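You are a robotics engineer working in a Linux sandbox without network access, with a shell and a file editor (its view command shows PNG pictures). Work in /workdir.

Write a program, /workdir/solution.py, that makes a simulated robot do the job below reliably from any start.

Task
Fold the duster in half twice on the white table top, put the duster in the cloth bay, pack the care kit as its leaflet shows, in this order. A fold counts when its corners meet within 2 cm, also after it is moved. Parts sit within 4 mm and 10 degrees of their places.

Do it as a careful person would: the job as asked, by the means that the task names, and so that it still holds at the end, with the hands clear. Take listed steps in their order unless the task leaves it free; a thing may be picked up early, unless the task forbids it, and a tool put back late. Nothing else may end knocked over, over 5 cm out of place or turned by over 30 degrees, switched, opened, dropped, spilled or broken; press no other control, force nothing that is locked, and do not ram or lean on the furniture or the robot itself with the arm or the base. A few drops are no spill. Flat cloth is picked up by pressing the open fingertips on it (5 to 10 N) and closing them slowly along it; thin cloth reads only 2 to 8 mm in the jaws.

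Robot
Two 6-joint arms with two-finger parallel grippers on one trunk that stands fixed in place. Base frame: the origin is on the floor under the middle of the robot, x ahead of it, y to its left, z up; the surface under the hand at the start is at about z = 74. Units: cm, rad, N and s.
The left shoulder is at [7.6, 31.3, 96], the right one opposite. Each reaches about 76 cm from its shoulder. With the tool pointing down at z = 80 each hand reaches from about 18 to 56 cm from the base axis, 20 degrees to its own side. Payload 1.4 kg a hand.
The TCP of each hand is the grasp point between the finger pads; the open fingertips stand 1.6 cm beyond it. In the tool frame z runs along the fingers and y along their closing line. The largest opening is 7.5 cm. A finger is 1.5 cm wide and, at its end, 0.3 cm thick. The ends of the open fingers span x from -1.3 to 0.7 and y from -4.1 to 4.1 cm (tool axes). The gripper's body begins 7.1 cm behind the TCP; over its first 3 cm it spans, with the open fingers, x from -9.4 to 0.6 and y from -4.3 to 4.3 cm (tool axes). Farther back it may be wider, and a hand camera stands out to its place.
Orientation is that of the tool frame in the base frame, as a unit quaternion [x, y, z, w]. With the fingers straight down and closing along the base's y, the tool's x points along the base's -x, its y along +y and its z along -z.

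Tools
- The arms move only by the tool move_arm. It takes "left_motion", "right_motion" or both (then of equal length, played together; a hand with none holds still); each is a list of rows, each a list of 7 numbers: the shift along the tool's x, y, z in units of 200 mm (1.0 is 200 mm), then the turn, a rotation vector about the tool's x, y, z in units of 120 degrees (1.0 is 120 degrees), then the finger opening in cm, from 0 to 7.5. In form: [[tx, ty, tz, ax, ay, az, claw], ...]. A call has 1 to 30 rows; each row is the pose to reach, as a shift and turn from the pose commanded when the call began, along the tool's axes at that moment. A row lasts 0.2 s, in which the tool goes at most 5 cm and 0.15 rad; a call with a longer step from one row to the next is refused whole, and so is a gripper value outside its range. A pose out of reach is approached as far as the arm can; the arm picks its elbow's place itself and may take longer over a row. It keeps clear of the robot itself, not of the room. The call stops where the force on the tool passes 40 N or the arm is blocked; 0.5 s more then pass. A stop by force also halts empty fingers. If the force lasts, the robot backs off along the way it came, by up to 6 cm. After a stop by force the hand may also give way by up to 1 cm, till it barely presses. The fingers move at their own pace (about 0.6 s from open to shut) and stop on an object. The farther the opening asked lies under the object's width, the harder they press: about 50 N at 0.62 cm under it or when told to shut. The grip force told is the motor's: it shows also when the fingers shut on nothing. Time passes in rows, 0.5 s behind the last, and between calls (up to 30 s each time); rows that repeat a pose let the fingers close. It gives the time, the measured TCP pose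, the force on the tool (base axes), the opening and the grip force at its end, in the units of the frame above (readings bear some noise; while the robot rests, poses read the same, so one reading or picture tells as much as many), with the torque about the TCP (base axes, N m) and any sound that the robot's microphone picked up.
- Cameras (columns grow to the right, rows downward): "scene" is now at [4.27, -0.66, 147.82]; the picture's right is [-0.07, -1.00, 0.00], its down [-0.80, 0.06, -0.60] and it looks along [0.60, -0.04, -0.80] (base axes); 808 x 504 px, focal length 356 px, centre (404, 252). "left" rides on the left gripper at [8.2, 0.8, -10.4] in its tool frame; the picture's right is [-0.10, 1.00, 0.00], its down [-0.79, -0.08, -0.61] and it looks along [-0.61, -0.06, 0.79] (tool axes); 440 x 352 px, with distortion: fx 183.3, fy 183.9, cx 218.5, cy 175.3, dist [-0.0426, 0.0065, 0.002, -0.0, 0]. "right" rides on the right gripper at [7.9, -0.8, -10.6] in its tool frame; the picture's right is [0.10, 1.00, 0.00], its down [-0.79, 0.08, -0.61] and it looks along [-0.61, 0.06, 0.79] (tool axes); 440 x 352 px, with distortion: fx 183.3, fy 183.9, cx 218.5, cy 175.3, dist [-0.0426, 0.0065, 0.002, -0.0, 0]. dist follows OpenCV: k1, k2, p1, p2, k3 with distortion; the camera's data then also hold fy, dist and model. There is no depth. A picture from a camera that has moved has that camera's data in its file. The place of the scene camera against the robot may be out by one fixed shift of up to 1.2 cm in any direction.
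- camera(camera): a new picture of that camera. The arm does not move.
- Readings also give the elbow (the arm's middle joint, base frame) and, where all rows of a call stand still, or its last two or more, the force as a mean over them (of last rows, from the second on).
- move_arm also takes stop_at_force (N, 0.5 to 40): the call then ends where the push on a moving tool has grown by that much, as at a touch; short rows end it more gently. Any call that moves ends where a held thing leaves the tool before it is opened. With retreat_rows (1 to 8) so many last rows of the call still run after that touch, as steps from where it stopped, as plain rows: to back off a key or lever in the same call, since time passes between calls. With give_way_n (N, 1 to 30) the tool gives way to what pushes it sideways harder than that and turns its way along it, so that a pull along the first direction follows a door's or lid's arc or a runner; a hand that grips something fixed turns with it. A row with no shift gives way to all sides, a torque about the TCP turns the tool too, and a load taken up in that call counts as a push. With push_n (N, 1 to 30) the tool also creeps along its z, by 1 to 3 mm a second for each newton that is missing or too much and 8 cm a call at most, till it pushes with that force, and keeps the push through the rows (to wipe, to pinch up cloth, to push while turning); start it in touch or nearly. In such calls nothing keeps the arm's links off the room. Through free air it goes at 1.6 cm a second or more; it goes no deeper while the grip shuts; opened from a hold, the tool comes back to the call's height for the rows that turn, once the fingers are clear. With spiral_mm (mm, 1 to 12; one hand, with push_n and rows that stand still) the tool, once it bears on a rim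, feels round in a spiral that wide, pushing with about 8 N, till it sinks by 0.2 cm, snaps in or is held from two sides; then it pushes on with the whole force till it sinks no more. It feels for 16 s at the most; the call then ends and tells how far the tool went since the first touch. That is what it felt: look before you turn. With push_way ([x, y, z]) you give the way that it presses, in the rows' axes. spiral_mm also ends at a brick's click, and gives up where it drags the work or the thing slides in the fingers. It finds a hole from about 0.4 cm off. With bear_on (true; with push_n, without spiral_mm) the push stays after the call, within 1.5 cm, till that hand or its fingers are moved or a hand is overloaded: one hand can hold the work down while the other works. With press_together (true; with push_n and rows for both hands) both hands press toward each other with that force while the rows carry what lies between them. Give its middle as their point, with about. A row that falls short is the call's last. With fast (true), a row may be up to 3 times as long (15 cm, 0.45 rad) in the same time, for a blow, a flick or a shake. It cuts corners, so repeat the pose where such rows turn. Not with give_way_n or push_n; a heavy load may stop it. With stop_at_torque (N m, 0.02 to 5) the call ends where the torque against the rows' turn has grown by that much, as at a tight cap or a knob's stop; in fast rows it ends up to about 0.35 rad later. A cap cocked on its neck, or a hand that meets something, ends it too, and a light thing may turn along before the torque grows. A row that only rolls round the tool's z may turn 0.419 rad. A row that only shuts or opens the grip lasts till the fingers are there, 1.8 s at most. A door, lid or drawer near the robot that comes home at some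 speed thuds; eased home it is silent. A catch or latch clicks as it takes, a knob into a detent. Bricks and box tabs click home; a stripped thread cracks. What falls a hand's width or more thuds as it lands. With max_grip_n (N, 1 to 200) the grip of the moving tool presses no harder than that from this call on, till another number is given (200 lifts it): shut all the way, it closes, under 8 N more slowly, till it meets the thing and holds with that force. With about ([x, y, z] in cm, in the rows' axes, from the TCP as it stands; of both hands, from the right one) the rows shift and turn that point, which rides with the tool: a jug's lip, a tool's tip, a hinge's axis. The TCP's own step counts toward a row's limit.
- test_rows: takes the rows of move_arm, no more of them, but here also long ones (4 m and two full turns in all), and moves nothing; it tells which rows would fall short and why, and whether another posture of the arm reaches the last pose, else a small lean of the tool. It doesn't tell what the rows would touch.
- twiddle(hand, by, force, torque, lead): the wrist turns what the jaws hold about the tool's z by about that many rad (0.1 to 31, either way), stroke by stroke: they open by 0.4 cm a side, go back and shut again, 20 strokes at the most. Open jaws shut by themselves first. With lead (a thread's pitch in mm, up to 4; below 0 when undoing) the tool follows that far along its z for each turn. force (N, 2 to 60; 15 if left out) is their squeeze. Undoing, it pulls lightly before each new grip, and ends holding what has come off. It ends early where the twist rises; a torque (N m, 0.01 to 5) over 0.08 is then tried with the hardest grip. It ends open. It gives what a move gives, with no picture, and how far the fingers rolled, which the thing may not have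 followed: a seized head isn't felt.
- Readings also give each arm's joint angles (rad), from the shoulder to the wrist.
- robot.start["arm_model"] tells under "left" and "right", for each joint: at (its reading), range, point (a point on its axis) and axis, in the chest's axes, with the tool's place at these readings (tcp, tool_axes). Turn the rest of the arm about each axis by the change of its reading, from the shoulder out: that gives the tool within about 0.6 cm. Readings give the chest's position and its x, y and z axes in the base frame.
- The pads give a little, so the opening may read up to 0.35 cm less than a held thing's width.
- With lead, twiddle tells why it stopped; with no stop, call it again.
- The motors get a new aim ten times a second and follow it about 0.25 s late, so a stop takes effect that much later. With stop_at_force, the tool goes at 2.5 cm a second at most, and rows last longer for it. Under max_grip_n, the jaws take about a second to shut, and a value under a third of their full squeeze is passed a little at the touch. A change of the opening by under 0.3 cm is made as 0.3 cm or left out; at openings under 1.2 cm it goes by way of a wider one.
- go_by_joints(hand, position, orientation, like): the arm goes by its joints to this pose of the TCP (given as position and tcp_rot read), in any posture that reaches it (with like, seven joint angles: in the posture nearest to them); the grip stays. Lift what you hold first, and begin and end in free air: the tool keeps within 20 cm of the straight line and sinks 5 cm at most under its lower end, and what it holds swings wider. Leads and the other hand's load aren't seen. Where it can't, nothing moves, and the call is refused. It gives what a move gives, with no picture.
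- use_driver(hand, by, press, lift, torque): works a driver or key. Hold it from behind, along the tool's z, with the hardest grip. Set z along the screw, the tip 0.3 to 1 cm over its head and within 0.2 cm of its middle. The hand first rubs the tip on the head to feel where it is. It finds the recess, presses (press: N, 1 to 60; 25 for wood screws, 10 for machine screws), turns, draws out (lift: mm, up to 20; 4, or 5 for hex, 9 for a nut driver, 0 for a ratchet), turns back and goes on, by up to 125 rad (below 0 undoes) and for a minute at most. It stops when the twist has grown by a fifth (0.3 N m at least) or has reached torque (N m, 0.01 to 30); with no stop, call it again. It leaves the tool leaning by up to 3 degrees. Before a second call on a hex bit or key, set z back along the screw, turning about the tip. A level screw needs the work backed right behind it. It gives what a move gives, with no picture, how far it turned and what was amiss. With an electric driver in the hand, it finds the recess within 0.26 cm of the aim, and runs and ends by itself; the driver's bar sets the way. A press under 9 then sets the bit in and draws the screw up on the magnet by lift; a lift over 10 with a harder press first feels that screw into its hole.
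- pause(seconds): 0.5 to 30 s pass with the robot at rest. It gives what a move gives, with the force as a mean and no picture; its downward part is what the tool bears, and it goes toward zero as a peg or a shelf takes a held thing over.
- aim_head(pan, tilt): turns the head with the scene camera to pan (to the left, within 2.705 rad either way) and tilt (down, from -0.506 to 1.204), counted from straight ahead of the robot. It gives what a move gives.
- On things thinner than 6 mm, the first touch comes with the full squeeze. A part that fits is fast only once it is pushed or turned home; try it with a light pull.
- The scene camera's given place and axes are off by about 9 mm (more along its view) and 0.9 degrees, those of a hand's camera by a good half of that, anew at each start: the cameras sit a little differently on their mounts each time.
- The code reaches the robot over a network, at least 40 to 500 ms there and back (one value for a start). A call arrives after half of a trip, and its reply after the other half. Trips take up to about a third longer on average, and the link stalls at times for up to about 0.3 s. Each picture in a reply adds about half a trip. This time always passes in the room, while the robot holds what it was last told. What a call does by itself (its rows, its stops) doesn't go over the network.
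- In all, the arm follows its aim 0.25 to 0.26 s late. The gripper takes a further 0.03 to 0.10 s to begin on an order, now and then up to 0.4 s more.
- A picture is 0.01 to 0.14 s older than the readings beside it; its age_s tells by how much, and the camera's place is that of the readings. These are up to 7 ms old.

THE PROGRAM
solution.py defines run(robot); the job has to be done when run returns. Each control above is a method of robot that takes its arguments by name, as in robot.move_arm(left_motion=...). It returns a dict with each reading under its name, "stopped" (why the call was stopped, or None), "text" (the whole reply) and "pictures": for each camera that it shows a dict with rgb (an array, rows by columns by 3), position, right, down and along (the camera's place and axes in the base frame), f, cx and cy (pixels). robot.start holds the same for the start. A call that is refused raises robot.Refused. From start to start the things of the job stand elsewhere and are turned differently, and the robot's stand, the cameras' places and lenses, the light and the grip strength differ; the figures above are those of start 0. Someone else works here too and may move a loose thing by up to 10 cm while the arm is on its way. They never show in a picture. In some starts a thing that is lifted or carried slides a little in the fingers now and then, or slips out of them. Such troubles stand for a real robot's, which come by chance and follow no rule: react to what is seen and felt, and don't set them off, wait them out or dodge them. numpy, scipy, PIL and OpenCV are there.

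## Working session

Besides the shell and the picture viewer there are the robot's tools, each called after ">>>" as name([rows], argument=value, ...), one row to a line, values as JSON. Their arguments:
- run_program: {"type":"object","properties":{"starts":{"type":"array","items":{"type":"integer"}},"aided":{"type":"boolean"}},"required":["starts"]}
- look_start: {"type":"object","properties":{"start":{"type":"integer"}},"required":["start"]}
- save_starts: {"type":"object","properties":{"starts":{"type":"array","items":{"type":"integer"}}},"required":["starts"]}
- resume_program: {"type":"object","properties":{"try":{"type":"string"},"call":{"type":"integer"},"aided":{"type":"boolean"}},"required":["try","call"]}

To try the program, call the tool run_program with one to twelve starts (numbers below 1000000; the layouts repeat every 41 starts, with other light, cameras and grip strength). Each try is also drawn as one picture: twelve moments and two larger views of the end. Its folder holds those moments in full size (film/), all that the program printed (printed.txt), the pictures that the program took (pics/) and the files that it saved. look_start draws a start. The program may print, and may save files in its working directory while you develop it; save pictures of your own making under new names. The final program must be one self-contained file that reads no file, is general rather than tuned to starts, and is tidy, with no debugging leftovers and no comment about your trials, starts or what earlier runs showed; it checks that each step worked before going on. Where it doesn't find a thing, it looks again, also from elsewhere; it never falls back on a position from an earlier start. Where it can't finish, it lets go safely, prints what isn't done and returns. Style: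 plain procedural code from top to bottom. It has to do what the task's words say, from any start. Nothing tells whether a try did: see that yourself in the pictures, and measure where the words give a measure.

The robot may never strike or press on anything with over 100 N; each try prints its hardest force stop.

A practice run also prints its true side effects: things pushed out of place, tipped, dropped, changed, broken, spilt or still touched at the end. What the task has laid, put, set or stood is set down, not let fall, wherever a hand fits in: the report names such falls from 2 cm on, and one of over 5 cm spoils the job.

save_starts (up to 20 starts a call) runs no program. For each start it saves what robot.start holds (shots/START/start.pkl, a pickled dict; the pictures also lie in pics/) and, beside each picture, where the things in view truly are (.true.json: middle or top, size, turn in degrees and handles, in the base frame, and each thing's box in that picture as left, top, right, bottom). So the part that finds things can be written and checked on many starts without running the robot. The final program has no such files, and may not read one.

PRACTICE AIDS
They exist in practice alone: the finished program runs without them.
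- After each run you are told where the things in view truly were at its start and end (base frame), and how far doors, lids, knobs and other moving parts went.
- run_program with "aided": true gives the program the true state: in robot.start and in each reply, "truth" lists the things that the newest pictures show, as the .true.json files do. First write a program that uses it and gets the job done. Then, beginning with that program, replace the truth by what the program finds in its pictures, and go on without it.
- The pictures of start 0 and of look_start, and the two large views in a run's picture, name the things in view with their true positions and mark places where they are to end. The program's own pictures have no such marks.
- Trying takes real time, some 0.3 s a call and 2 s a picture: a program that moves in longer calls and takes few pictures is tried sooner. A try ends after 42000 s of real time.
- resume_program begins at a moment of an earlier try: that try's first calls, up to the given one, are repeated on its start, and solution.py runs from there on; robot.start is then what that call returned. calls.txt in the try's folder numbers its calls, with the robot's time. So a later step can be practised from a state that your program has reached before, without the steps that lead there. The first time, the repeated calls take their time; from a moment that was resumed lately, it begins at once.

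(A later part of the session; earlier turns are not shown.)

```bash
cd /workdir/dev; for f in m0.py l0.py w2.py w3.py dbg2.py dbg3.py dbg4.py; do echo "#### $f"; cat $f; done
```

```text
#### m0.py

def cycles(limit, most=9, upto=3):
    t0, chance, done = S['last']['time'], 0.0, 0
    S.setdefault('trailing', S['zone']); S.setdefault('last step', ''); S.setdefault('folds', 0); S.setdefault('felt table', {hand: TABLE_Z for hand in SIDE})
    S.setdefault('variant', int(abs(S['table'][0]) * 100)); S['sample'] = True
    losses = 0
    while S['last']['time'] < t0 + limit and done < most:
        try:
            withdraw()
            outline = see_cloth('loop')
            pickle.dump((outline, tr(), gauge()), open('o%03d.pkl' % _N[0], 'wb'))
            note_duster(outline)
            folds = S['folds'] if losses < 4 else 0
            middle, angle, length, width = rectangle_of(outline)
            if folds == 3:
                print('INBAY', is_in_bay(outline), is_square(outline))
                sample_view(corner_view('right', outline), 'bay', heading(S['open corner'] - math.pi / 4)); park('right')
                S['folds'], done = 0, done + 1
                S['trailing'] = sum(diagonal_of(outline))
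            elif folds == 2 and is_square(outline):
                mark('packet%d' % _N[0])
                good = max(dists()) <= 2.15; print('PACKET', max(dists()))
                packet_views(outline)
                if good: stow(outline)
                else: S['folds'] = -2
            elif folds == 1 and is_strip(outline) and sorted(dists())[1] <= 1.8:
                print('HALF', strip_err(heading(angle + math.pi / 2))); mark('half%d' % _N[0])
                square_up(*second_fold(outline))
            elif folds == 1 and abs(angle) > 1.1 and length > 27 and width < 18:
                print('REJECTED', 1, dists()); S['folds'] = 0
                unfold(outline)
            else:
                if S['folds']:
                    print('REJECTED', S['folds'], dists()); chance = 0.0
                    S['trailing'] = sum(diagonal_of(outline)) if abs(S['folds']) == 2 else middle + left_of(heading(angle)) * width / 2 - heading(angle) * length / 2
                S['folds'] = 0
                chance += 0.5
                spread_more(outline, chance + 4 * losses)
            losses = 0
        except LostHold:
            import traceback
            print('LOST', gap('left'), gap('right'), [f.name for f in traceback.extract_tb(__import__('sys').exc_info()[2])][1:]); lay_aside(); losses += 1
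#### l0.py

def run(robot):
    begin(robot)
    survey_things(calibrate())
    choose_zone(); park('left', 'right'); print('zone', S['zone'], S['table'])
    globals()['INSET'] = (5.0, 3.8, 6.2)[variant() % 3]; print('INSET', INSET)
    S['dice'] = np.random.default_rng(0)
    try:
        note_duster(see_cloth('start'))
        bring_pockets_in_reach(); park('left', 'right')
        clear_zone()
        cycles(750, 1)
    except Failed as e:
        print('FAILED', e)
#### w2.py

VARIANTS = [dict(depth=3.5, inset=2.2, tilt=0.1, yaw=0.0, K=(6.3, 5.8, 6.8), crease=(0.9, 4.2, 1.2)), dict(depth=3.5, inset=2.2, tilt=0.1, yaw=0.0, K=(6.8, 5.8, 6.8), crease=(0.7, 5.3, -0.2))]
def run(robot):
    resume(robot, '129_start14', 'turned'); resync('left', 'right')
    outline = see_cloth('loop')
    S['P'] = VARIANTS[variant() % len(VARIANTS)]; print(S['P'])
    try:
        second_fold(outline); withdraw(); outline = see_cloth('loop'); is_square(outline); note_duster(outline); mark('square')
        stow(outline); withdraw(); outline = see_cloth('loop'); print('INBAY', is_in_bay(outline), layers(heading(S['open corner'] - math.pi / 4)))
    except LostHold:
        print('LOST')
#### w3.py

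VARIANTS = [(0.1, 0.4, 4.0, 1.2, 0.5), (0.1, 0.9, 4.0, 1.2, 0.5), (0.1, 0.5, 5.4, -0.4, 0), (0.1, 0.5, 2.6, 1.2, 0.5), (-0.15, 0.1, 4.0, 1.2, 0.5), (0.1, 0.5, 5.4, 1.2, 0.5)]
def run(robot):
    resume(robot, '129_start14', 'turned'); resync('left', 'right')
    outline = see_cloth('loop')
    pitch, inset, depth, outside, S['share'] = v = VARIANTS[variant() % len(VARIANTS)]; print('depth', v)
    middle, angle, length, width = rectangle_of(outline)
    ahead = heading(angle); set_layers(ahead)
    corners = end_corners(middle - ahead * length / 2, -ahead, width)
    def diff(tag):
        keep(look('right'), 'diff' + tag)
        C = np.array(tr()[0])[S['layers']] + at(gauge(), 0); t = tip_of('right')
        print('DIFF', tag, 'top %.1f bottom %.1f' % (norm(C[2] - t), norm(C[3] - t)), (C[2] - C[3]).round(1), C[2:, 2] - 74, gap('right'))
    try:
        take_up({'right': corner_hold('right', corners['right'], -1, pitch, inset, depth, outside)}, layers=2)
        diff('got'); here = tip_of('right')[:2]
        carry_cloth({'right': [holding('right', here + 7 * ahead + 4.5 * left_of(ahead), 7.5, rot(at(0.4 * left_of(ahead), 0)) @ tool(angle + math.pi / 2, 0.7))]}, 1.0)
        diff('tent')
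        carry_cloth({'right': [holding('right', here + 9 * ahead + 4.5 * left_of(ahead), 11, rot(at(0.4 * left_of(ahead), 0)) @ tool(angle + math.pi / 2, 0.7))]}, 1.0)
        diff('high')
    except LostHold:
        print('LOST')
#### dbg2.py


import pickle, builtins
_LOGF=open('log.txt','w')
def print(*a):
    builtins.print('%6.1f'%S.get('last',{}).get('time',0),*a,file=_LOGF); _LOGF.flush()
np.set_printoptions(suppress=True,precision=2,linewidth=200)
d=math.radians
_N=[0]
TN={'pot':'touch up pot','tin':'green beeswax tin','bottle':'worktop oil bottle','cork':'cork block',**{c:c+' filler stick' for c in ("black", "brown", "yellow", "white")}}
def tr():
    t=S.get('truth',{}).get('duster')
    return t and (t['own_corners'],t['lies_open'],t['top_z'])
def keep(cam,tag,pts=(),shapes=(),k=1):
    _N[0]+=1
    im=cv2.resize(cam['rgb'][:,:,::-1],None,fx=k,fy=k,interpolation=cv2.INTER_CUBIC).copy()
    for p in pts:
        u=(project(cam,p)+.5)*k-.5; cv2.drawMarker(im,(int(round(u[0])),int(round(u[1]))),(255,0,0),cv2.MARKER_CROSS,9,1)
    for sh,pose in shapes:
        _,px,_,ok=edges_seen(sh,cam,pose[0][None],pose[1])
        for u in (px[ok]+.5)*k-.5: cv2.circle(im,(int(round(u[0])),int(round(u[1]))),0,(255,255,0),-1)
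    cv2.imwrite(f's{_N[0]:03d}_{tag}.png',im if cam['name']=='scene' else im[::-1,::-1])
def snap(name='scene',tag=''):
    c=picture(name); keep(c,name+tag); print('snap',_N[0],name,tag,tr()); return c
def st(h,tag=''):
    l=S['last']; print(tag,h,'p',S['pose'][h][0],'aim',S['aim'][h][0],'F',l[h+'_ft_force'],'T',l[h+'_wrist_torque'],'gap',l[h+'_finger_gap'],l[h+'_gripper_force'],l['stopped'])
def top(tag='',cam=None,pts=(),k=7,c=None):
    cam=cam or picture('scene'); _N[0]+=1
    c=c if c is not None else S['zone']['middle']
    x1,y1=c[0]+25,c[1]+25
    X,Y=np.meshgrid(x1-np.arange(50*k)/k,y1-np.arange(50*k)/k,indexing='ij')
    im=sample(cam['rgb'],project(cam,np.stack([X,Y,0*X+74.2],-1)))[:,:,::-1].copy()
    t=S['truth'].get('duster')
    if t:
        for i,q in enumerate(t['own_corners']): cv2.putText(im,str(i),(int((y1-q[1])*k)-4,int((x1-q[0])*k)+4),0,0.5,(255,0,0),1)
    for q in pts: cv2.drawMarker(im,(int((y1-q[1])*k),int((x1-q[0])*k)),(0,160,0),cv2.MARKER_CROSS,9,1)
    cv2.imwrite(f's{_N[0]:03d}_{tag}.png',im)
    print('top',_N[0],tag,tr())
    return cam
def dist():
    if not tr(): return
    C=np.array(tr()[0]); print('   dist',[round(norm(C[i]-C[j]),1) for i,j in((0,1),(1,2),(2,3),(3,0),(0,2),(1,3))])
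def dump(tag):
    pickle.dump({k:v for k,v in S.items() if k not in('robot','last')},open(f'state_{tag}.pkl','wb'))
#### dbg3.py

def top(tag='',cam=None,outline=None,k=6,c=None,pts=()):
    cam=cam or picture('scene'); _N[0]+=1
    c=c if c is not None else S['zone']+[14,0]
    x1,y1=c[0]+24,c[1]+25
    X,Y=np.meshgrid(x1-np.arange(48*k)/k,y1-np.arange(50*k)/k,indexing='ij')
    im=sample(cam['rgb'],project(cam,np.stack([X,Y,0*X+74.2],-1)))[:,:,::-1].copy()
    px=lambda q:(int((y1-q[1])*k),int((x1-q[0])*k))
    t=S['truth'].get('duster'); off=gauge()
    if t:
        for i,q in enumerate(t['own_corners']):
            u=px(np.array(q[:2])+off); cv2.putText(im,str(i),(u[0]-4,u[1]+4),0,0.45,(255,0,0),1)
    if outline is not None:
        for q in corners_of(outline):
            if q['flaw']<1.5: cv2.line(im,px(q['tip']-q['inward']*2.5),px(q['tip']-q['inward']*1),(0,160,0) if q['flaw']<1 else (0,0,255),2)
    for q in pts: cv2.drawMarker(im,px(q),(0,160,0),cv2.MARKER_CROSS,9,1)
    cv2.imwrite(f's{_N[0]:03d}_T{tag}.png',im)
    print('top',_N[0],tag,tr(),'area',outline is not None and round(area_of(outline)), dists())
    return cam
def gauge():
    t=S['truth'].get('care kit caddy')
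    if t and 'gauge' not in S: S['gauge']=S['caddy'][0][:2]-t['centre'][:2]
    return S.get('gauge',np.zeros(2))
def dists():
    if not tr(): return
    C=np.array(tr()[0]); return [round(norm(C[i]-C[j]),1) for i,j in((0,1),(1,2),(2,3),(3,0),(0,2),(1,3))]
def near_corner(p):
    if not tr(): return
    E=np.array(tr()[0])[:,:2]+gauge()-p; i=int(np.linalg.norm(E,axis=1).argmin()); return i,E[i].round(1)
def resume(robot,run,tag):
    begin(robot); keepers={k:S[k] for k in('robot','last')}
    S.update(pickle.load(open(f'/workdir/runs/{run}/state_{tag}.pkl','rb'))); S.update(keepers); note(robot.start)
def mark(tag):
    note(S['robot'].pause(seconds=0.5)); dump(tag); print('MARK',tag)
def watch(hand, tag):
    keep(look(hand), hand + '_' + tag.replace(' ', '')); print(tag, tr(), dists(), gap(hand), 'tip', tip_of(hand))
def pairs(ahead):
    if not tr(): return
    C=np.array(tr()[0]); A=np.array([[*ahead,0],[*left_of(ahead),0],[0,0,1]]); m=C.mean(0); m[2]=74
    return 'in frame', ((C-m)@A.T).round(1).tolist()
def variant():
    import os
    for k in range(1000):
        try: os.mkdir(f'/tmp/variant/{k}'); return k
        except FileExistsError: pass
def set_layers(outline):
    if not tr(): return
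    C=np.array(tr()[0]); o=np.argsort(C[:,0]); far,near=list(o[2:]),list(o[:2])
    mate={f:next((n for n in near if (n-f)%2),near[0]) for f in far}
    far.sort(key=lambda f:C[f,2]+C[mate[f],2])
    S['layers']=[far[0],far[1],mate[far[1]],mate[far[0]]]
def layers(ahead):
    if not tr() or 'layers' not in S: return
    S['truth']={t['name']:t for t in S['last'].get('truth',[])} if S['last'].get('truth') and 0 else S['truth']
    C=np.array(tr()[0])[S['layers']]; A=np.array([[*ahead,0],[*left_of(ahead),0],[0,0,1]])
    return ' '.join('(%.1f %.1f %.1f)'%tuple(v) for v in ((C-C[0])@A.T)[1:])+' max %.1f'%max(dists())
def sample_view(view,tag,ahead):
    _N[0]+=1
    pickle.dump(dict(view={k:view[k] for k in('pose','f','c','dist','rgb','name','gap','tool')},truth=tr(),gauge=gauge(),
        S={k:v for k,v in S.items() if k in('fix','own gripper','caddy','table','parts','layers','open corner','zone','far')}),open(f'v{_N[0]:03d}_{tag}.pkl','wb'))
    keep(view,tag); print(tag.upper(),layers(ahead))
def strip_err(ahead):
    if not tr(): return
    C=np.array(tr()[0]); A=np.array([[*ahead,0],[*left_of(ahead),0],[0,0,1]]); Q=(C-C.mean(0))@A.T
    o=np.argsort(-Q[:,1]); out=[]
    for pair in (o[:2],o[2:]):
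        b,t=sorted(pair,key=lambda i:C[i,2]); out.append('(%.1f %.1f %.1f)'%tuple(Q[t]-Q[b]))
    return ' '.join(out)
def side_view(hand,corner,ahead,yaw,pitch,tag):
    S['grip'][hand]=OPEN
    R=tool(yaw,pitch); cam=R@np.array([8.0,0,-12.1])
    ok=travel({hand:[holding(hand,corner+heading(yaw)*(1.5),2.6,R)]})
    view=look(hand); S['far']=(corner,ahead); sample_view(view,tag,ahead)
def samples1(end,ahead):
    S.pop('layers',None); S['ahead']=ahead
    watch('left','released'); watch('right','released'); print('FOLDED',strip_err(ahead))
def samples2(end,ahead,width):
    S['ahead']=ahead
    watch('left','released'); print('RELEASED',layers(ahead))
def ironed(hand,tip,outward):
    play([{hand:(S['aim'][hand][0]-at(outward*3.0,0),S['aim'][hand][1],OPEN)}]*4)
    view=look(hand); S['far']=(tip,outward); sample_view(view,('one' if S['folds']==1 else 'two')+hand,S['ahead'])
    print('IRONED',hand,strip_err(S['ahead']) if S['folds']==1 else layers(S['ahead']), 'moved', near_corner(tip))
#### dbg4.py

def uvz(p):
    O, U = S['frame']
    q = np.atleast_2d(p) - at(O, 74)
    return np.stack([q[:, :2] @ U, q[:, :2] @ -left_of(U), q[:, 2]], 1).round(1).tolist()

def state(tag):
    if not tr(): return
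    C = np.array(tr()[0])[S['layers']] + at(gauge(), 0)
    print(tag, uvz(C), 'L', uvz(tip_of('left')), gap('left'), 'max', max(dists()))

def set_layers(U):
    C = np.array(tr()[0]); o = np.argsort(C[:, :2] @ U); far, near = list(o[2:]), list(o[:2])
    mate = {f: next((n for n in near if (n - f) % 2), near[0]) for f in far}
    far.sort(key=lambda f: C[f, 2] + C[mate[f], 2])
    S['layers'] = [far[0], far[1], mate[far[1]], mate[far[0]]]

def samples2(tag, O=None, U=None):
    keep(look('left'), 'f2' + tag)
    if O is not None:
        S['frame'] = (O, U); set_layers(U)
    state(tag.upper())

def packet_views(outline):
    middle, diagonal = diagonal_of(outline)
    U = heading(S['open corner'] + math.pi / 4); V = -left_of(U); S['far'] = (middle, diagonal, outline)
    S['grip']['left'] = OPEN
    for k, (tag, u, v, z, yaw, pitch) in enumerate((('pktop', 3, 0, 6.5, 0, 0.15), ('pklow', 3.5, 1, 2.8, 0, 0.45), ('pkcorner', 5.4, 5.4, 3, -0.785, 0.15))):
        pose = holding('left', middle + u * U + v * V, z, tool(angle_of(-U) + yaw, pitch))
        if clearance(placed(hand_points(OPEN), pose), obstacles(('duster',))) > 0.5:
            travel({'left': [pose]}) if k else go_over('left', pose)
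            sample_view(look('left'), tag, U)
    withdraw(['left'])

def samples1(end, ahead):
    S.pop('layers', None); S['ahead'] = ahead; S['far'] = (end, ahead)
    S['grip'].update(left=OPEN, right=OPEN)
    travel(facing(end, ahead, 25, [(2, 4.0)] * 2))
    for hand in SIDE: sample_view(look(hand), 'one' + hand, ahead)
    print('FOLDED', strip_err(ahead))


def hanging(tag, hands):
    keep(picture('scene'), 'hang' + tag)
    if tr():
        C = np.array(tr()[0]) + at(gauge(), 0)
        print('HANG', tag, len(hands), 'below', (tip_of(list(hands)[0])[2] - C[:, 2]).round(1), dists())

def patted(tag, corners):
    for hand in corners:
        keep(look(hand), 'pat' + tag + hand)
        print('   pat', tag, hand, tip_of(hand) - at(corners[hand]['tip'], 74), S['last'][hand + '_ft_force'],
              tr() and [(np.array(c) + at(gauge() - corners[hand]['tip'], -74)).round(1).tolist() for c in tr()[0] if norm(c[:2] - corners[hand]['tip']) < 9])

def samples3(tag):
    for hand in SIDE: keep(look(hand), 'sq' + tag + hand)
    print('SQ', tag, layers(heading(0)), gap('left'), gap('right'), tip_of('left'), tip_of('right'), tr() and tr()[0][S['layers'][0]])

def tent(tag, ahead):
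    keep(look('left'), 'tent' + tag)
    if tag in ('raised', 'up'): keep(look('right'), 'tentR' + tag)
    if tr():
        A = np.array([[*ahead, 0], [*-left_of(ahead), 0], [0, 0, 1]]); O = at(tip_of('left')[:2], 74)
        C = np.array(tr()[0])[S['layers']] + at(gauge(), 0)
        print('TENT', tag, 'top/bottom', ((C[2:] - O) @ A.T).round(1).tolist(), 'tipz %.2f' % (tip_of('left')[2] - 74), 'K', ((tip_of('right') - O) @ A.T).round(1), 'F', S['last']['left_ft_force'][2], gap('left'), gap('right'), 'far', C[0].round(1))

def near_corner3(p):
    if not tr(): return
    E = np.array(tr()[0]) + at(gauge(), 0) - p; i = int(np.linalg.norm(E, axis=1).argmin()); return i, E[i].round(1).tolist()
```

```bash
cd /workdir/dev; for f in n1.py n4.py n5.py; do echo "### $f"; cut -c1-220 $f | head -60; done; ls /workdir/sim; cat /workdir/sim/cl.py | head -90
```

```text
### n1.py

def in_jaw(hand):
    C = np.array(tr()[0]); C[:, :2] += gauge(); p, R = S['pose'][hand]
    out = R[:, 1] * np.sign(R[0, 1])
    A = np.array([out, R[:, 0], -R[:, 2]])
    return [((C[i] - tip_of(hand)) @ A.T).round(1).tolist() for i in S['layers'][2:]]

def scoop2(holds, opening, force, share=0.0, bias=0.0, lift=4.0):
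    poses = {hand: hold["pose"] for hand, hold in holds.items()}
    play(rows_through([{hand: (*raised(pose, up), opening) for hand, pose in poses.items()} for up in (3.0, 1.2, 0.8)], 3.0))
    behind = {hand: np.clip(S["aim"][hand][0] - S["pose"][hand][0], -0.8, 0.8) for hand in poses}
    play([{hand: (p + behind[hand] * [1, 1, 0.5] + UP * 0.5, R, opening) for hand, (p, R) in poses.items()}] * 2)
    bear_evenly(poses, opening, force)
    openings = [opening] * 2 + list(np.arange(opening - 0.4, 0.5, -0.4)) + [0, 0]
    frames = [{} for _ in openings]
    for hand in poses:
        p, R = S['aim'][hand]; inward = holds[hand]['inward']
        inner = R[:, 1] * np.sign(R[:2, 1] @ inward) / 2 * share
        R2 = rot(at(-left_of(inward) * bias, 0)) @ R
        for k, now in enumerate(openings):
            frames[k][hand] = (p + R @ TIP - R2 @ TIP + inner * (opening - now) - UP * 0.04 * (k + 1), R2, float(now))
    half = len(frames) // 2
    for part in (frames[:7], frames[7:10], frames[10:13], frames[13:]):
        p0 = {hand: S['aim'][hand][0].copy() for hand in poses}
        if part: press(part, force)
        if 'left' in poses and part:
            keep(look('left'), 'closing'); print('CLOSING', gap('left'), in_jaw('left'), S['last']['left_ft_force'], S['last']['left_wrist_torque'])
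    for hand in poses: st(hand, 'shut'); print('   got', tip_of(hand) - placed(TIP, poses[hand]))
    play(rows_through([{hand: (*raised(S["aim"][hand], lift), 0) for hand in poses}] * 2, 2.0))
    resync(*poses)

VARIANTS = [dict(seq=0, W=5.2, out=1.2, share=0, bias=0.0), dict(seq=0, W=5.2, out=1.2, share=1, bias=0.06),
            dict(seq=1, W=7.0, out=0.7, share=0, bias=0.085)]
def run(robot):
    t = round(robot.start['time'], 1)
    run_, tag = {509.3: ('082_start7', 'strip35'), 510.5: ('082_start1', 'strip36'), 750.0: ('082_start4', 'strip52')}[t]
    resume(robot, run_, tag)
    V = VARIANTS[variant() % len(VARIANTS)]; print('VARIANT', V); S['share'] = 0
    outline = see_cloth('loop'); note_duster(outline)
    middle, angle, length, width = rectangle_of(outline)
    holds = edge_holds(end_corners(middle - heading(angle) * length / 2, -heading(angle), width), SAFE_INSET, False)
    S['grip'].update(left=V['W'], right=5.2)
    approach({hand: hovering(hold) for hand, hold in holds.items()})
    holds = {hand: aimed(hand, holds[hand], 2) for hand in holds}
    if V['seq']:
        scoop2({'right': holds['right']}, 5.2, 6, lift=2.5)
        watch('left', 'ridge')
        h = holds['left']; C = np.array(tr()[0])[S['layers']][:, :2] + gauge()
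        a = angle_of(C[0] - C[3]); corner = {'tip': C[3], 'inward': heading(a - math.pi / 4)}
        holds['left'] = corner_hold('left', corner, 1, h['pitch'], SAFE_INSET, False)
        travel({'left': [hovering(holds['left'])]}); watch('left', 'ridge2')
    h = holds['left']
    holds['left'] = hold_at('left', h['spot'] + h['inward'] * (V['W'] / 2 - V['out'] - 1.4), h['yaws'], h['pitch'], h['corner'], h['inward'])
    scoop2({'left': holds['left']} if V['seq'] else holds, V['W'], 6, V['share'], V['bias'], lift=2.5)
    watch('left', 'got'); print('JAW', in_jaw('left'), gap('left'), gap('right'))
    span, here = norm(between_hands()) + TAUT / 2, (tip_of("left") + tip_of("right"))[:2] / 2
    carry_cloth(facing(here, heading(angle), span, [(-3.5, 6)]), 2.0)
    watch('left', 'lifted'); print('JAW', in_jaw('left'))
    end = np.array([max(43.0, S["table"][0] - 18), S["zone"][1]])
    carry_cloth(facing(here, heading(angle), span, [(-4, 13)]), 2.0)
### n4.py

def ramp(hand, spot, height, ahead, roll, pitch, opening, wide=None):
    R = rot(at(-left_of(ahead) * roll, 0)) @ tool(angle_of(-SIDE[hand] * left_of(ahead)), pitch)
    lower = -R[:, 1] * np.sign(R[2, 1]) * opening / 2
    return at(spot, S['felt table'][hand] + height) - R @ TIP - lower, R, opening

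def true_O():
    C = np.array(tr()[0]); o = np.argsort(C[:, 0])[:2]
    return C[o, :2].mean(0) + gauge()

def run(robot):
    resume(robot, '093_start7', 'moved')
    v = variant(); print('variant', v)
    H, ROLL, IN, OPN = [(5.5, 0.8, 2.6, 4.0), (4.5, 0.9, 2.6, 4.0), (6.5, 0.8, 3.2, 4.0)][v % 3]
    outline = see_cloth('loop'); note_duster(outline); set_layers(outline)
    middle, angle, length, width = rectangle_of(outline)
    corners = end_corners(middle - heading(angle) * length / 2, -heading(angle), width)
    S['share'] = 0
    hold = corner_hold('right', corners['right'], -1, 0.45, 1.6, False)
    take_up({'right': hold}, layers=2)
    ahead = heading(angle); L = left_of(ahead)
    here = tip_of('right')[:2] + 3 * ahead + 1.0 * L
    R = rot(at(L * 0.5, 0)) @ tool(angle_of(L), 0.7)
    travel({'right': [holding('right', here, H, R, ahead)]}, 1.5)
    S['grip']['left'] = OPN
    go_over('left', ramp('left', here + 9 * L - 5 * ahead, 3, ahead, ROLL, 0.4, OPN)[:2])
    watch('left', 'tent'); top('tent')
    O, K = true_O(), tip_of('right')[:2]
    e = unit(O - K); n = -left_of(e); print('O', O, 'K', K, 'e', e, norm(O - K))
    def go(points, step=1.0):
        ok = play(rows_through([{'left': ramp('left', O - a * e + b * n, z, ahead, ROLL, 0.4, o)} for a, b, z, o in points], step))
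        st('left', 'ok %s' % ok)
    A = norm(O - K) - 5.5
    go([(A, -2.5, 1.0, OPN), (A, -2.0, 0.5, OPN)], 2)
    watch('left', 'before')
    go([(A, IN, 0.4, OPN)])
    watch('left', 'under')
    go([(2.0, IN, 0.5, OPN)], 0.7)
    watch('left', 'slid'); top('slid')
    go([(2.0, IN, 0.5, o) for o in (3, 2.2, 1.4, 0.7, 0, 0, 0)])
    watch('left', 'shut')
    span = norm(between_hands()); mid = (tip_of('left') + tip_of('right'))[:2] / 2
    print('span', span, between_hands())
    span = 11.3
    carry_cloth(facing(mid, ahead, span, [(-3.5, 8)]), 1.5)
    watch('left', 'up'); watch('right', 'up'); mark('up')
    end = np.array([max(43.0, S["table"][0] - 18), S["zone"][1]])
    carry_cloth(facing(mid, ahead, span, [(-3, 13)]), 2.0)
    carry_cloth(facing(end, heading(0), span, [(7, 21)] + FOLDING), 1.5)
    far = far_corners(end, width, CLOTH_Z + 0.2)
    print("far", far, layers(heading(0)))
    ahead = -left_of(unit(far["left"]["tip"] - far["right"]["tip"]))
    end = far["left"]["tip"] - left_of(ahead) * (span / 2 + 2.0) + 0.4 * ahead
    lay_on(end, ahead, span, 1.3)
    samples2(end, ahead, width)
    withdraw(); top('end'); print('END', layers(ahead))
### n5.py

def pin_down(hand, pose, opening, force):
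    play(rows_through([{hand: (*raised(pose, up), opening)} for up in (1.2, 0.6, 0.6)], 2.0))
    behind = np.clip(S['aim'][hand][0] - S['pose'][hand][0], -0.8, 0.8)
    play([{hand: (pose[0] + behind * [1, 1, 0.5] + UP * 0.3, pose[1], opening)}] * 2)
    press([{hand: (S['aim'][hand][0] - at(give_of(hand, pose) * k / 6, 0.04 * (k + 1)), S['aim'][hand][1], opening)} for k in range(7)], force, bear_on=True)
    st(hand, 'pinned'); print('off', S['pose'][hand][0] - pose[0])

def run(robot):
    resume(robot, '093_start7', 'moved')
    v = variant(); print('variant', v)
    KPOS, DEEP, INS, PITCH = [((0.3, 7.6, 6.0), 2.5, 2.6, 0.4), ((0.3, 7.6, 6.0), 3.0, 2.6, 0.4), ((0.0, 8.8, 4.0), 2.5, 2.6, 0.3)][v % 3]
    outline = see_cloth('loop'); note_duster(outline); set_layers(outline)
    middle, angle, length, width = rectangle_of(outline)
    corners = end_corners(middle - heading(angle) * length / 2, -heading(angle), width)
    S['share'] = 0
    hold = corner_hold('right', corners['right'], -1, 0.45, 1.6, False)
    take_up({'right': hold}, layers=2)
    ahead = heading(angle); L = left_of(ahead)
    here = tip_of('right')[:2] + 1.5 * ahead
    R = tool(angle_of(L), 0.7)
    travel({'right': [holding('right', here, 2.0, R, ahead)]}, 1.5)
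    opening = DEEP + 1.5
    S['grip']['left'] = opening
    corners['left']['tip'] = corners['left']['tip'] - 3 * ahead - 2 * L
    hold = corner_hold('left', corners['left'], 1, 0.3, INS, False)
    go_over('left', hovering(hold))
    view = look('left'); seen = corner_in(view, corners['left'], 3.0, CLOTH_Z + 0.3); top('tent')
    C = np.array(tr()[0]); O = C[np.argsort(C[:, 0])[:2], :2].mean(0) + gauge(); print('O', O, seen)
    seen = dict(corners['left'], tip=O)
    along, inward = (heading(angle_of(seen['inward']) + t) for t in (-math.pi / 4, math.pi / 4))
    pin = seen['tip'] + along * INS + inward * DEEP
    Rl = rot(at(left_of(inward) * 0.05, 0)) @ tool(angle_of(along), PITCH)
    inner = Rl[:, 1] * np.sign(Rl[:2, 1] @ inward) / 2
    pose = (at(pin, S['felt table']['left'] + 0.5) - Rl @ TIP - inner * opening, Rl)
    pin_down('left', pose, opening, 5); watch('left', 'pinned')
    pin = (tip_of('left') + inner * opening)[:2]
    spot = pin + along * KPOS[1] + KPOS[0] * inward
    travel({'right': [holding('right', spot, KPOS[2], rot(at(left_of(inward) * 0.4, 0)) @ tool(angle_of(-along), 0.9), inward)]}, 1.0)
    watch('left', 'raised'); watch('right', 'raised'); st('left', 'still')
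    resync('left')
    for first, part in ((opening, np.linspace(opening - 0.3, 2.4, 7)), (2.4, [2.0, 1.6, 1.2, 0.8, 0.4, 0, 0, 0])):
        p, Rl = S['aim']['left']
        press([{'left': (p + inner * (first - o) - UP * 0.04 * k, Rl, float(o))} for k, o in enumerate(part)], 5, bear_on=True)
        watch('left', 'closing'); st('left', 'closing'); print('pin moved', (tip_of('left') + inner * gap('left'))[:2] - pin)
    span = 14.5 - 1.6 - INS + 0.3
    mid = pin + along * span / 2
    def both(end, ahead, stations, lead=1.2):
        return dict(facing(end, ahead, span, stations), left=facing(end + lead * ahead, ahead, span, stations)['left'])
    carry_cloth(facing(mid, ahead, span, [(0.0, 7)]), 1.5)
    watch('left', 'up'); watch('right', 'up'); mark('up')
    end = np.array([max(43.0, S["table"][0] - 18), S["zone"][1]])
    carry_cloth(facing(mid, ahead, span, [(0, 13)]), 2.0)
    carry_cloth(facing(end, heading(0), span, [(7, 21)] + FOLDING[:-2] + [(13, 10, 0.2), (9.5, 8.0, 0.5)]), 1.5)
    far = far_corners(end, width, CLOTH_Z + 0.2)
    print("far", layers(heading(0)))
    ahead = -left_of(unit(far["left"]["tip"] - far["right"]["tip"]))
    end = far["left"]["tip"] - left_of(ahead) * (span / 2 + INS)
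    carry_cloth(both(end, ahead, [(6.0, 5.2, TRAIL), (3.6, 2.4, TRAIL), (2.8, 1.4, TRAIL), (2.8, 1.4, TRAIL)]), 1.2)
    watch('left', 'down'); print('DOWN', layers(ahead), 'tip-end', (tip_of('left')[:2] - end) @ np.array([ahead, left_of(ahead)]).T, span / 2)
MUJOCO_LOG.TXT
back.py
cl.py
f2s.py
heaps.pkl
pol.py
pol2.py
speed.py
x1.py
x2.py
x3.py
x4.py
"""Own small cloth model (pinned vertices instead of fingers), cm outside."""
import mujoco, numpy as np, cv2, math, time
from scipy.spatial.transform import Rotation as Ro
mujoco.set_mju_user_warning(lambda s: None)
N=17; L=28.5; H=L/(N-1)
IJ=np.array([(i,j) for i in range(N) for j in range(N)]); MAT=IJ*H-L/2
def tris(i0=0,i1=N-1,j0=0,j1=N-1):
    T=[]
    for i in range(i0,i1):
        for j in range(j0,j1):
            a,b,c,e=i*N+j,(i+1)*N+j,(i+1)*N+j+1,i*N+j+1
            T+=[(a,b,c),(a,c,e)] if not ALT or (i+j)%2==0 else [(a,b,e),(b,c,e)]
    return np.array(T)
ALT=False
CORN=[0,(N-1)*N,N*N-1,N-1]
def build(young=3e4,dt=0.004,mu=0.6,mut=0.4,damp=1.5,imp=0.95,r=0.001):
    m0=0.02/N/N
    bodies=''.join(f'<body name="v{k}" pos="{x/100} {y/100} 0"><joint type="slide" axis="1 0 0"/><joint type="slide" axis="0 1 0"/><joint type="slide" axis="0 0 1"/><inertial pos="0 0 0" mass="{m0}" diaginertia="1e-9 1e-9 1e-9"/></body>' for k,(x,y) in enumerate(MAT))
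    def flex(name,T,inner):
        ids,loc=np.unique(T,return_inverse=True)
        return f'<flex name="{name}" dim="2" radius="{r}" body="{" ".join("v%d"%i for i in ids)}" vertex="{"0 0 0 "*len(ids)}" element="{" ".join(map(str,loc.ravel()))}">{inner}</flex>'
    fl=flex('c',tris(),f'<contact contype="0" conaffinity="0" selfcollide="none" internal="false"/><elasticity young="{young}" poisson="0" thickness="0.001" elastic2d="bend"/>')
    for k,(a,b) in enumerate([(0,0),(0,8),(8,0),(8,8)]):
        fl+=flex(f'p{k}',tris(a,a+8,b,b+8),f'<contact selfcollide="auto" internal="false" condim="3" friction="{mu}" solref="0.01 1" solimp="0.9 0.95 0.001"/>')
    eq=''.join(f'<connect body1="v{k}" anchor="0 0 0" active="false" solref="0.008 1" solimp="0.99 0.99 0.001"/>' for k in range(N*N))
    x=f'''<mujoco><option timestep="{dt}" integrator="Euler" solver="CG" iterations="30" tolerance="1e-7" jacobian="sparse"/><size memory="300M"/>
<worldbody><geom type="plane" size="2 2 .1" friction="{mut}" priority="1" solref="0.01 1"/>{bodies}</worldbody><deformable>{fl}</deformable>
<equality>{eq}<flex flex="c" solref="{2*dt} 1" solimp="{imp} {imp} 0.001"/></equality></mujoco>'''
    m=mujoco.MjModel.from_xml_string(x); m.dof_damping[:]=damp*m0
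    return m
def tool(yaw=0,pitch=0,roll=0): return Ro.from_euler('ZYX',[yaw,-pitch,roll]).as_matrix()   # x heading, y closing, z up
class Sim:
    def __init__(s,**kw): s.m=build(**kw); s.d=mujoco.MjData(s.m); s.h={}; s.set(np.c_[MAT,np.full(N*N,.1)])
    def set(s,X):
        mujoco.mj_resetData(s.m,s.d); s.d.qpos[:]=((X-np.c_[MAT,np.zeros(N*N)])/100).ravel(); s.h={}
    @property
    def X(s): return s.d.qpos.reshape(-1,3)*100+np.c_[MAT,np.zeros(N*N)]
    def apply(s):
        s.d.eq_active[:N*N]=0
        for g in s.h.values():
            s.d.eq_active[g['ids']]=1; s.m.eq_data[g['ids'],3:6]=(g['p']+g['loc']@tool(*g['a']).T)/100
    def wait(s,t):
        s.apply(); mujoco.mj_step(s.m,s.d,max(1,int(round(t/s.m.opt.timestep))))
        if not np.abs(s.d.qvel).max()<30: raise RuntimeError('blown')
    def grip(s,hand,spot,yaw,w=5.4,all_layers=False):
        X=s.X; p=np.array([*spot,0.]); Q=(X-p)@tool(yaw)
        near=(np.abs(Q[:,0])<1.05)&(np.abs(Q[:,1])<w/2+.5)
        if not near.any(): return False
        if not all_layers:
            k=np.nonzero(near)[0]; seed=k[np.argmax(Q[k,2]-0.25*np.abs(Q[k,1]))]
            near&=np.linalg.norm(MAT-MAT[seed],axis=1)<w/2+1.6
        ids=np.nonzero(near)[0]; q=Q[ids]; mid=(q[:,1].max()+q[:,1].min())/2; mid=q[np.argmin(np.abs(q[:,1]-mid)),1]
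        u=q[:,1]-mid; half=np.abs(u).max()
        g=s.h[hand]=dict(ids=ids,p=p,a=np.array([yaw,0.,0.]),loc=q)
        for th in np.linspace(0,1.45,40):
            f=th/1.45; g['loc']=np.c_[q[:,0],mid*(1-f)+u*np.cos(th),q[:,2]*(1-f)+.15*f+(half-np.abs(u))*np.sin(th)]; s.wait(.016)
        return True
    def move(s,ways,v=15.,hook=None):
        """ways: hand -> list of (x,y,z,yaw[,pitch[,roll]])"""
        for goals in zip(*ways.values()):
            G={h:np.r_[g,np.zeros(6-len(g))] for h,g in zip(ways,goals)}; A={h:np.r_[s.h[h]['p'],s.h[h]['a']] for h in ways}
            T=max(max(np.linalg.norm((G[h]-A[h])[:3])/v,np.abs(G[h]-A[h])[3:].max()/(v/12)) for h in ways); n=max(1,int(T/.008))
            for k in range(1,n+1):
                for h in ways: c=A[h]+(G[h]-A[h])*k/n; s.h[h]['p'],s.h[h]['a']=c[:3],c[3:]
                s.wait(.008)
            if hook: hook()
    def drop(s,*hands):
        for h in hands or list(s.h): s.h.pop(h)
        s.wait(.6)
T=tris()
def mask(X,k=4):
    lo=X[:,:2].min(0)-2; P=((X[:,:2]-lo)*k*16).astype(np.int32); im=np.zeros((int(np.ptp(X[:,1])*k)+4*k,int(np.ptp(X[:,0])*k)+4*k),np.uint8)
    for t in P[T]: cv2.fillConvexPoly(im,t,1,8,4)
    return im,lo
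def opened(X): return mask(X)[0].sum()/16/(L+.25)**2
def draw(X,view='top',k=3.5,size=170,tag='',marks=()):
    A={'top':[[0,-1,0],[-1,0,0],[0,0,1]],'front':[[0,-1,0],[0,0,-1],[-1,0,0]],'side':[[1,0,0],[0,0,-1],[0,-1,0]]}[view]
    Q=X@np.array(A,float).T; c=(Q.max(0)+Q.min(0))/2; Q=Q-c; im=np.full((size,size,3),225,np.uint8); P=Q[:,:2]*k+size/2
    n=np.cross(Q[T[:,1]]-Q[T[:,0]],Q[T[:,2]]-Q[T[:,0]]); n/=np.linalg.norm(n,axis=1,keepdims=True)
    for t in np.argsort(Q[T][:,:,2].mean(1)):
        sh=.45+.55*abs(n[t]@[.3,.3,.9]); col=np.array((40,130,235) if n[t,2]<0 else (200,150,70))*sh
        cv2.fillConvexPoly(im,(P[T[t]]*16).astype(np.int32),col.tolist(),8,4)
    for i,c_ in enumerate(CORN): cv2.putText(im,str(i),(int(P[c_,0])-4,int(P[c_,1])+4),0,.4,(0,0,0),1)
    for q in marks:
        u=((np.array([q[0],q[1],q[2] if len(q)>2 else 0.])@np.array(A,float).T-c)[:2]*k+size/2).astype(int); cv2.drawMarker(im,tuple(map(int,u)),(0,140,0),0,7,1)
    cv2.putText(im,tag,(2,11),0,.38,(0,0,200),1); im[-1]=im[:,-1]=0
    return im
def sheet(rows,f='/tmp/m.png'):
    R=[np.hstack(r) for r in rows]; W=max(r.shape[1] for r in R); cv2.imwrite(f,np.vstack([np.pad(r,((0,0),(0,W-r.shape[1]),(0,0))) for r in R]))
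```

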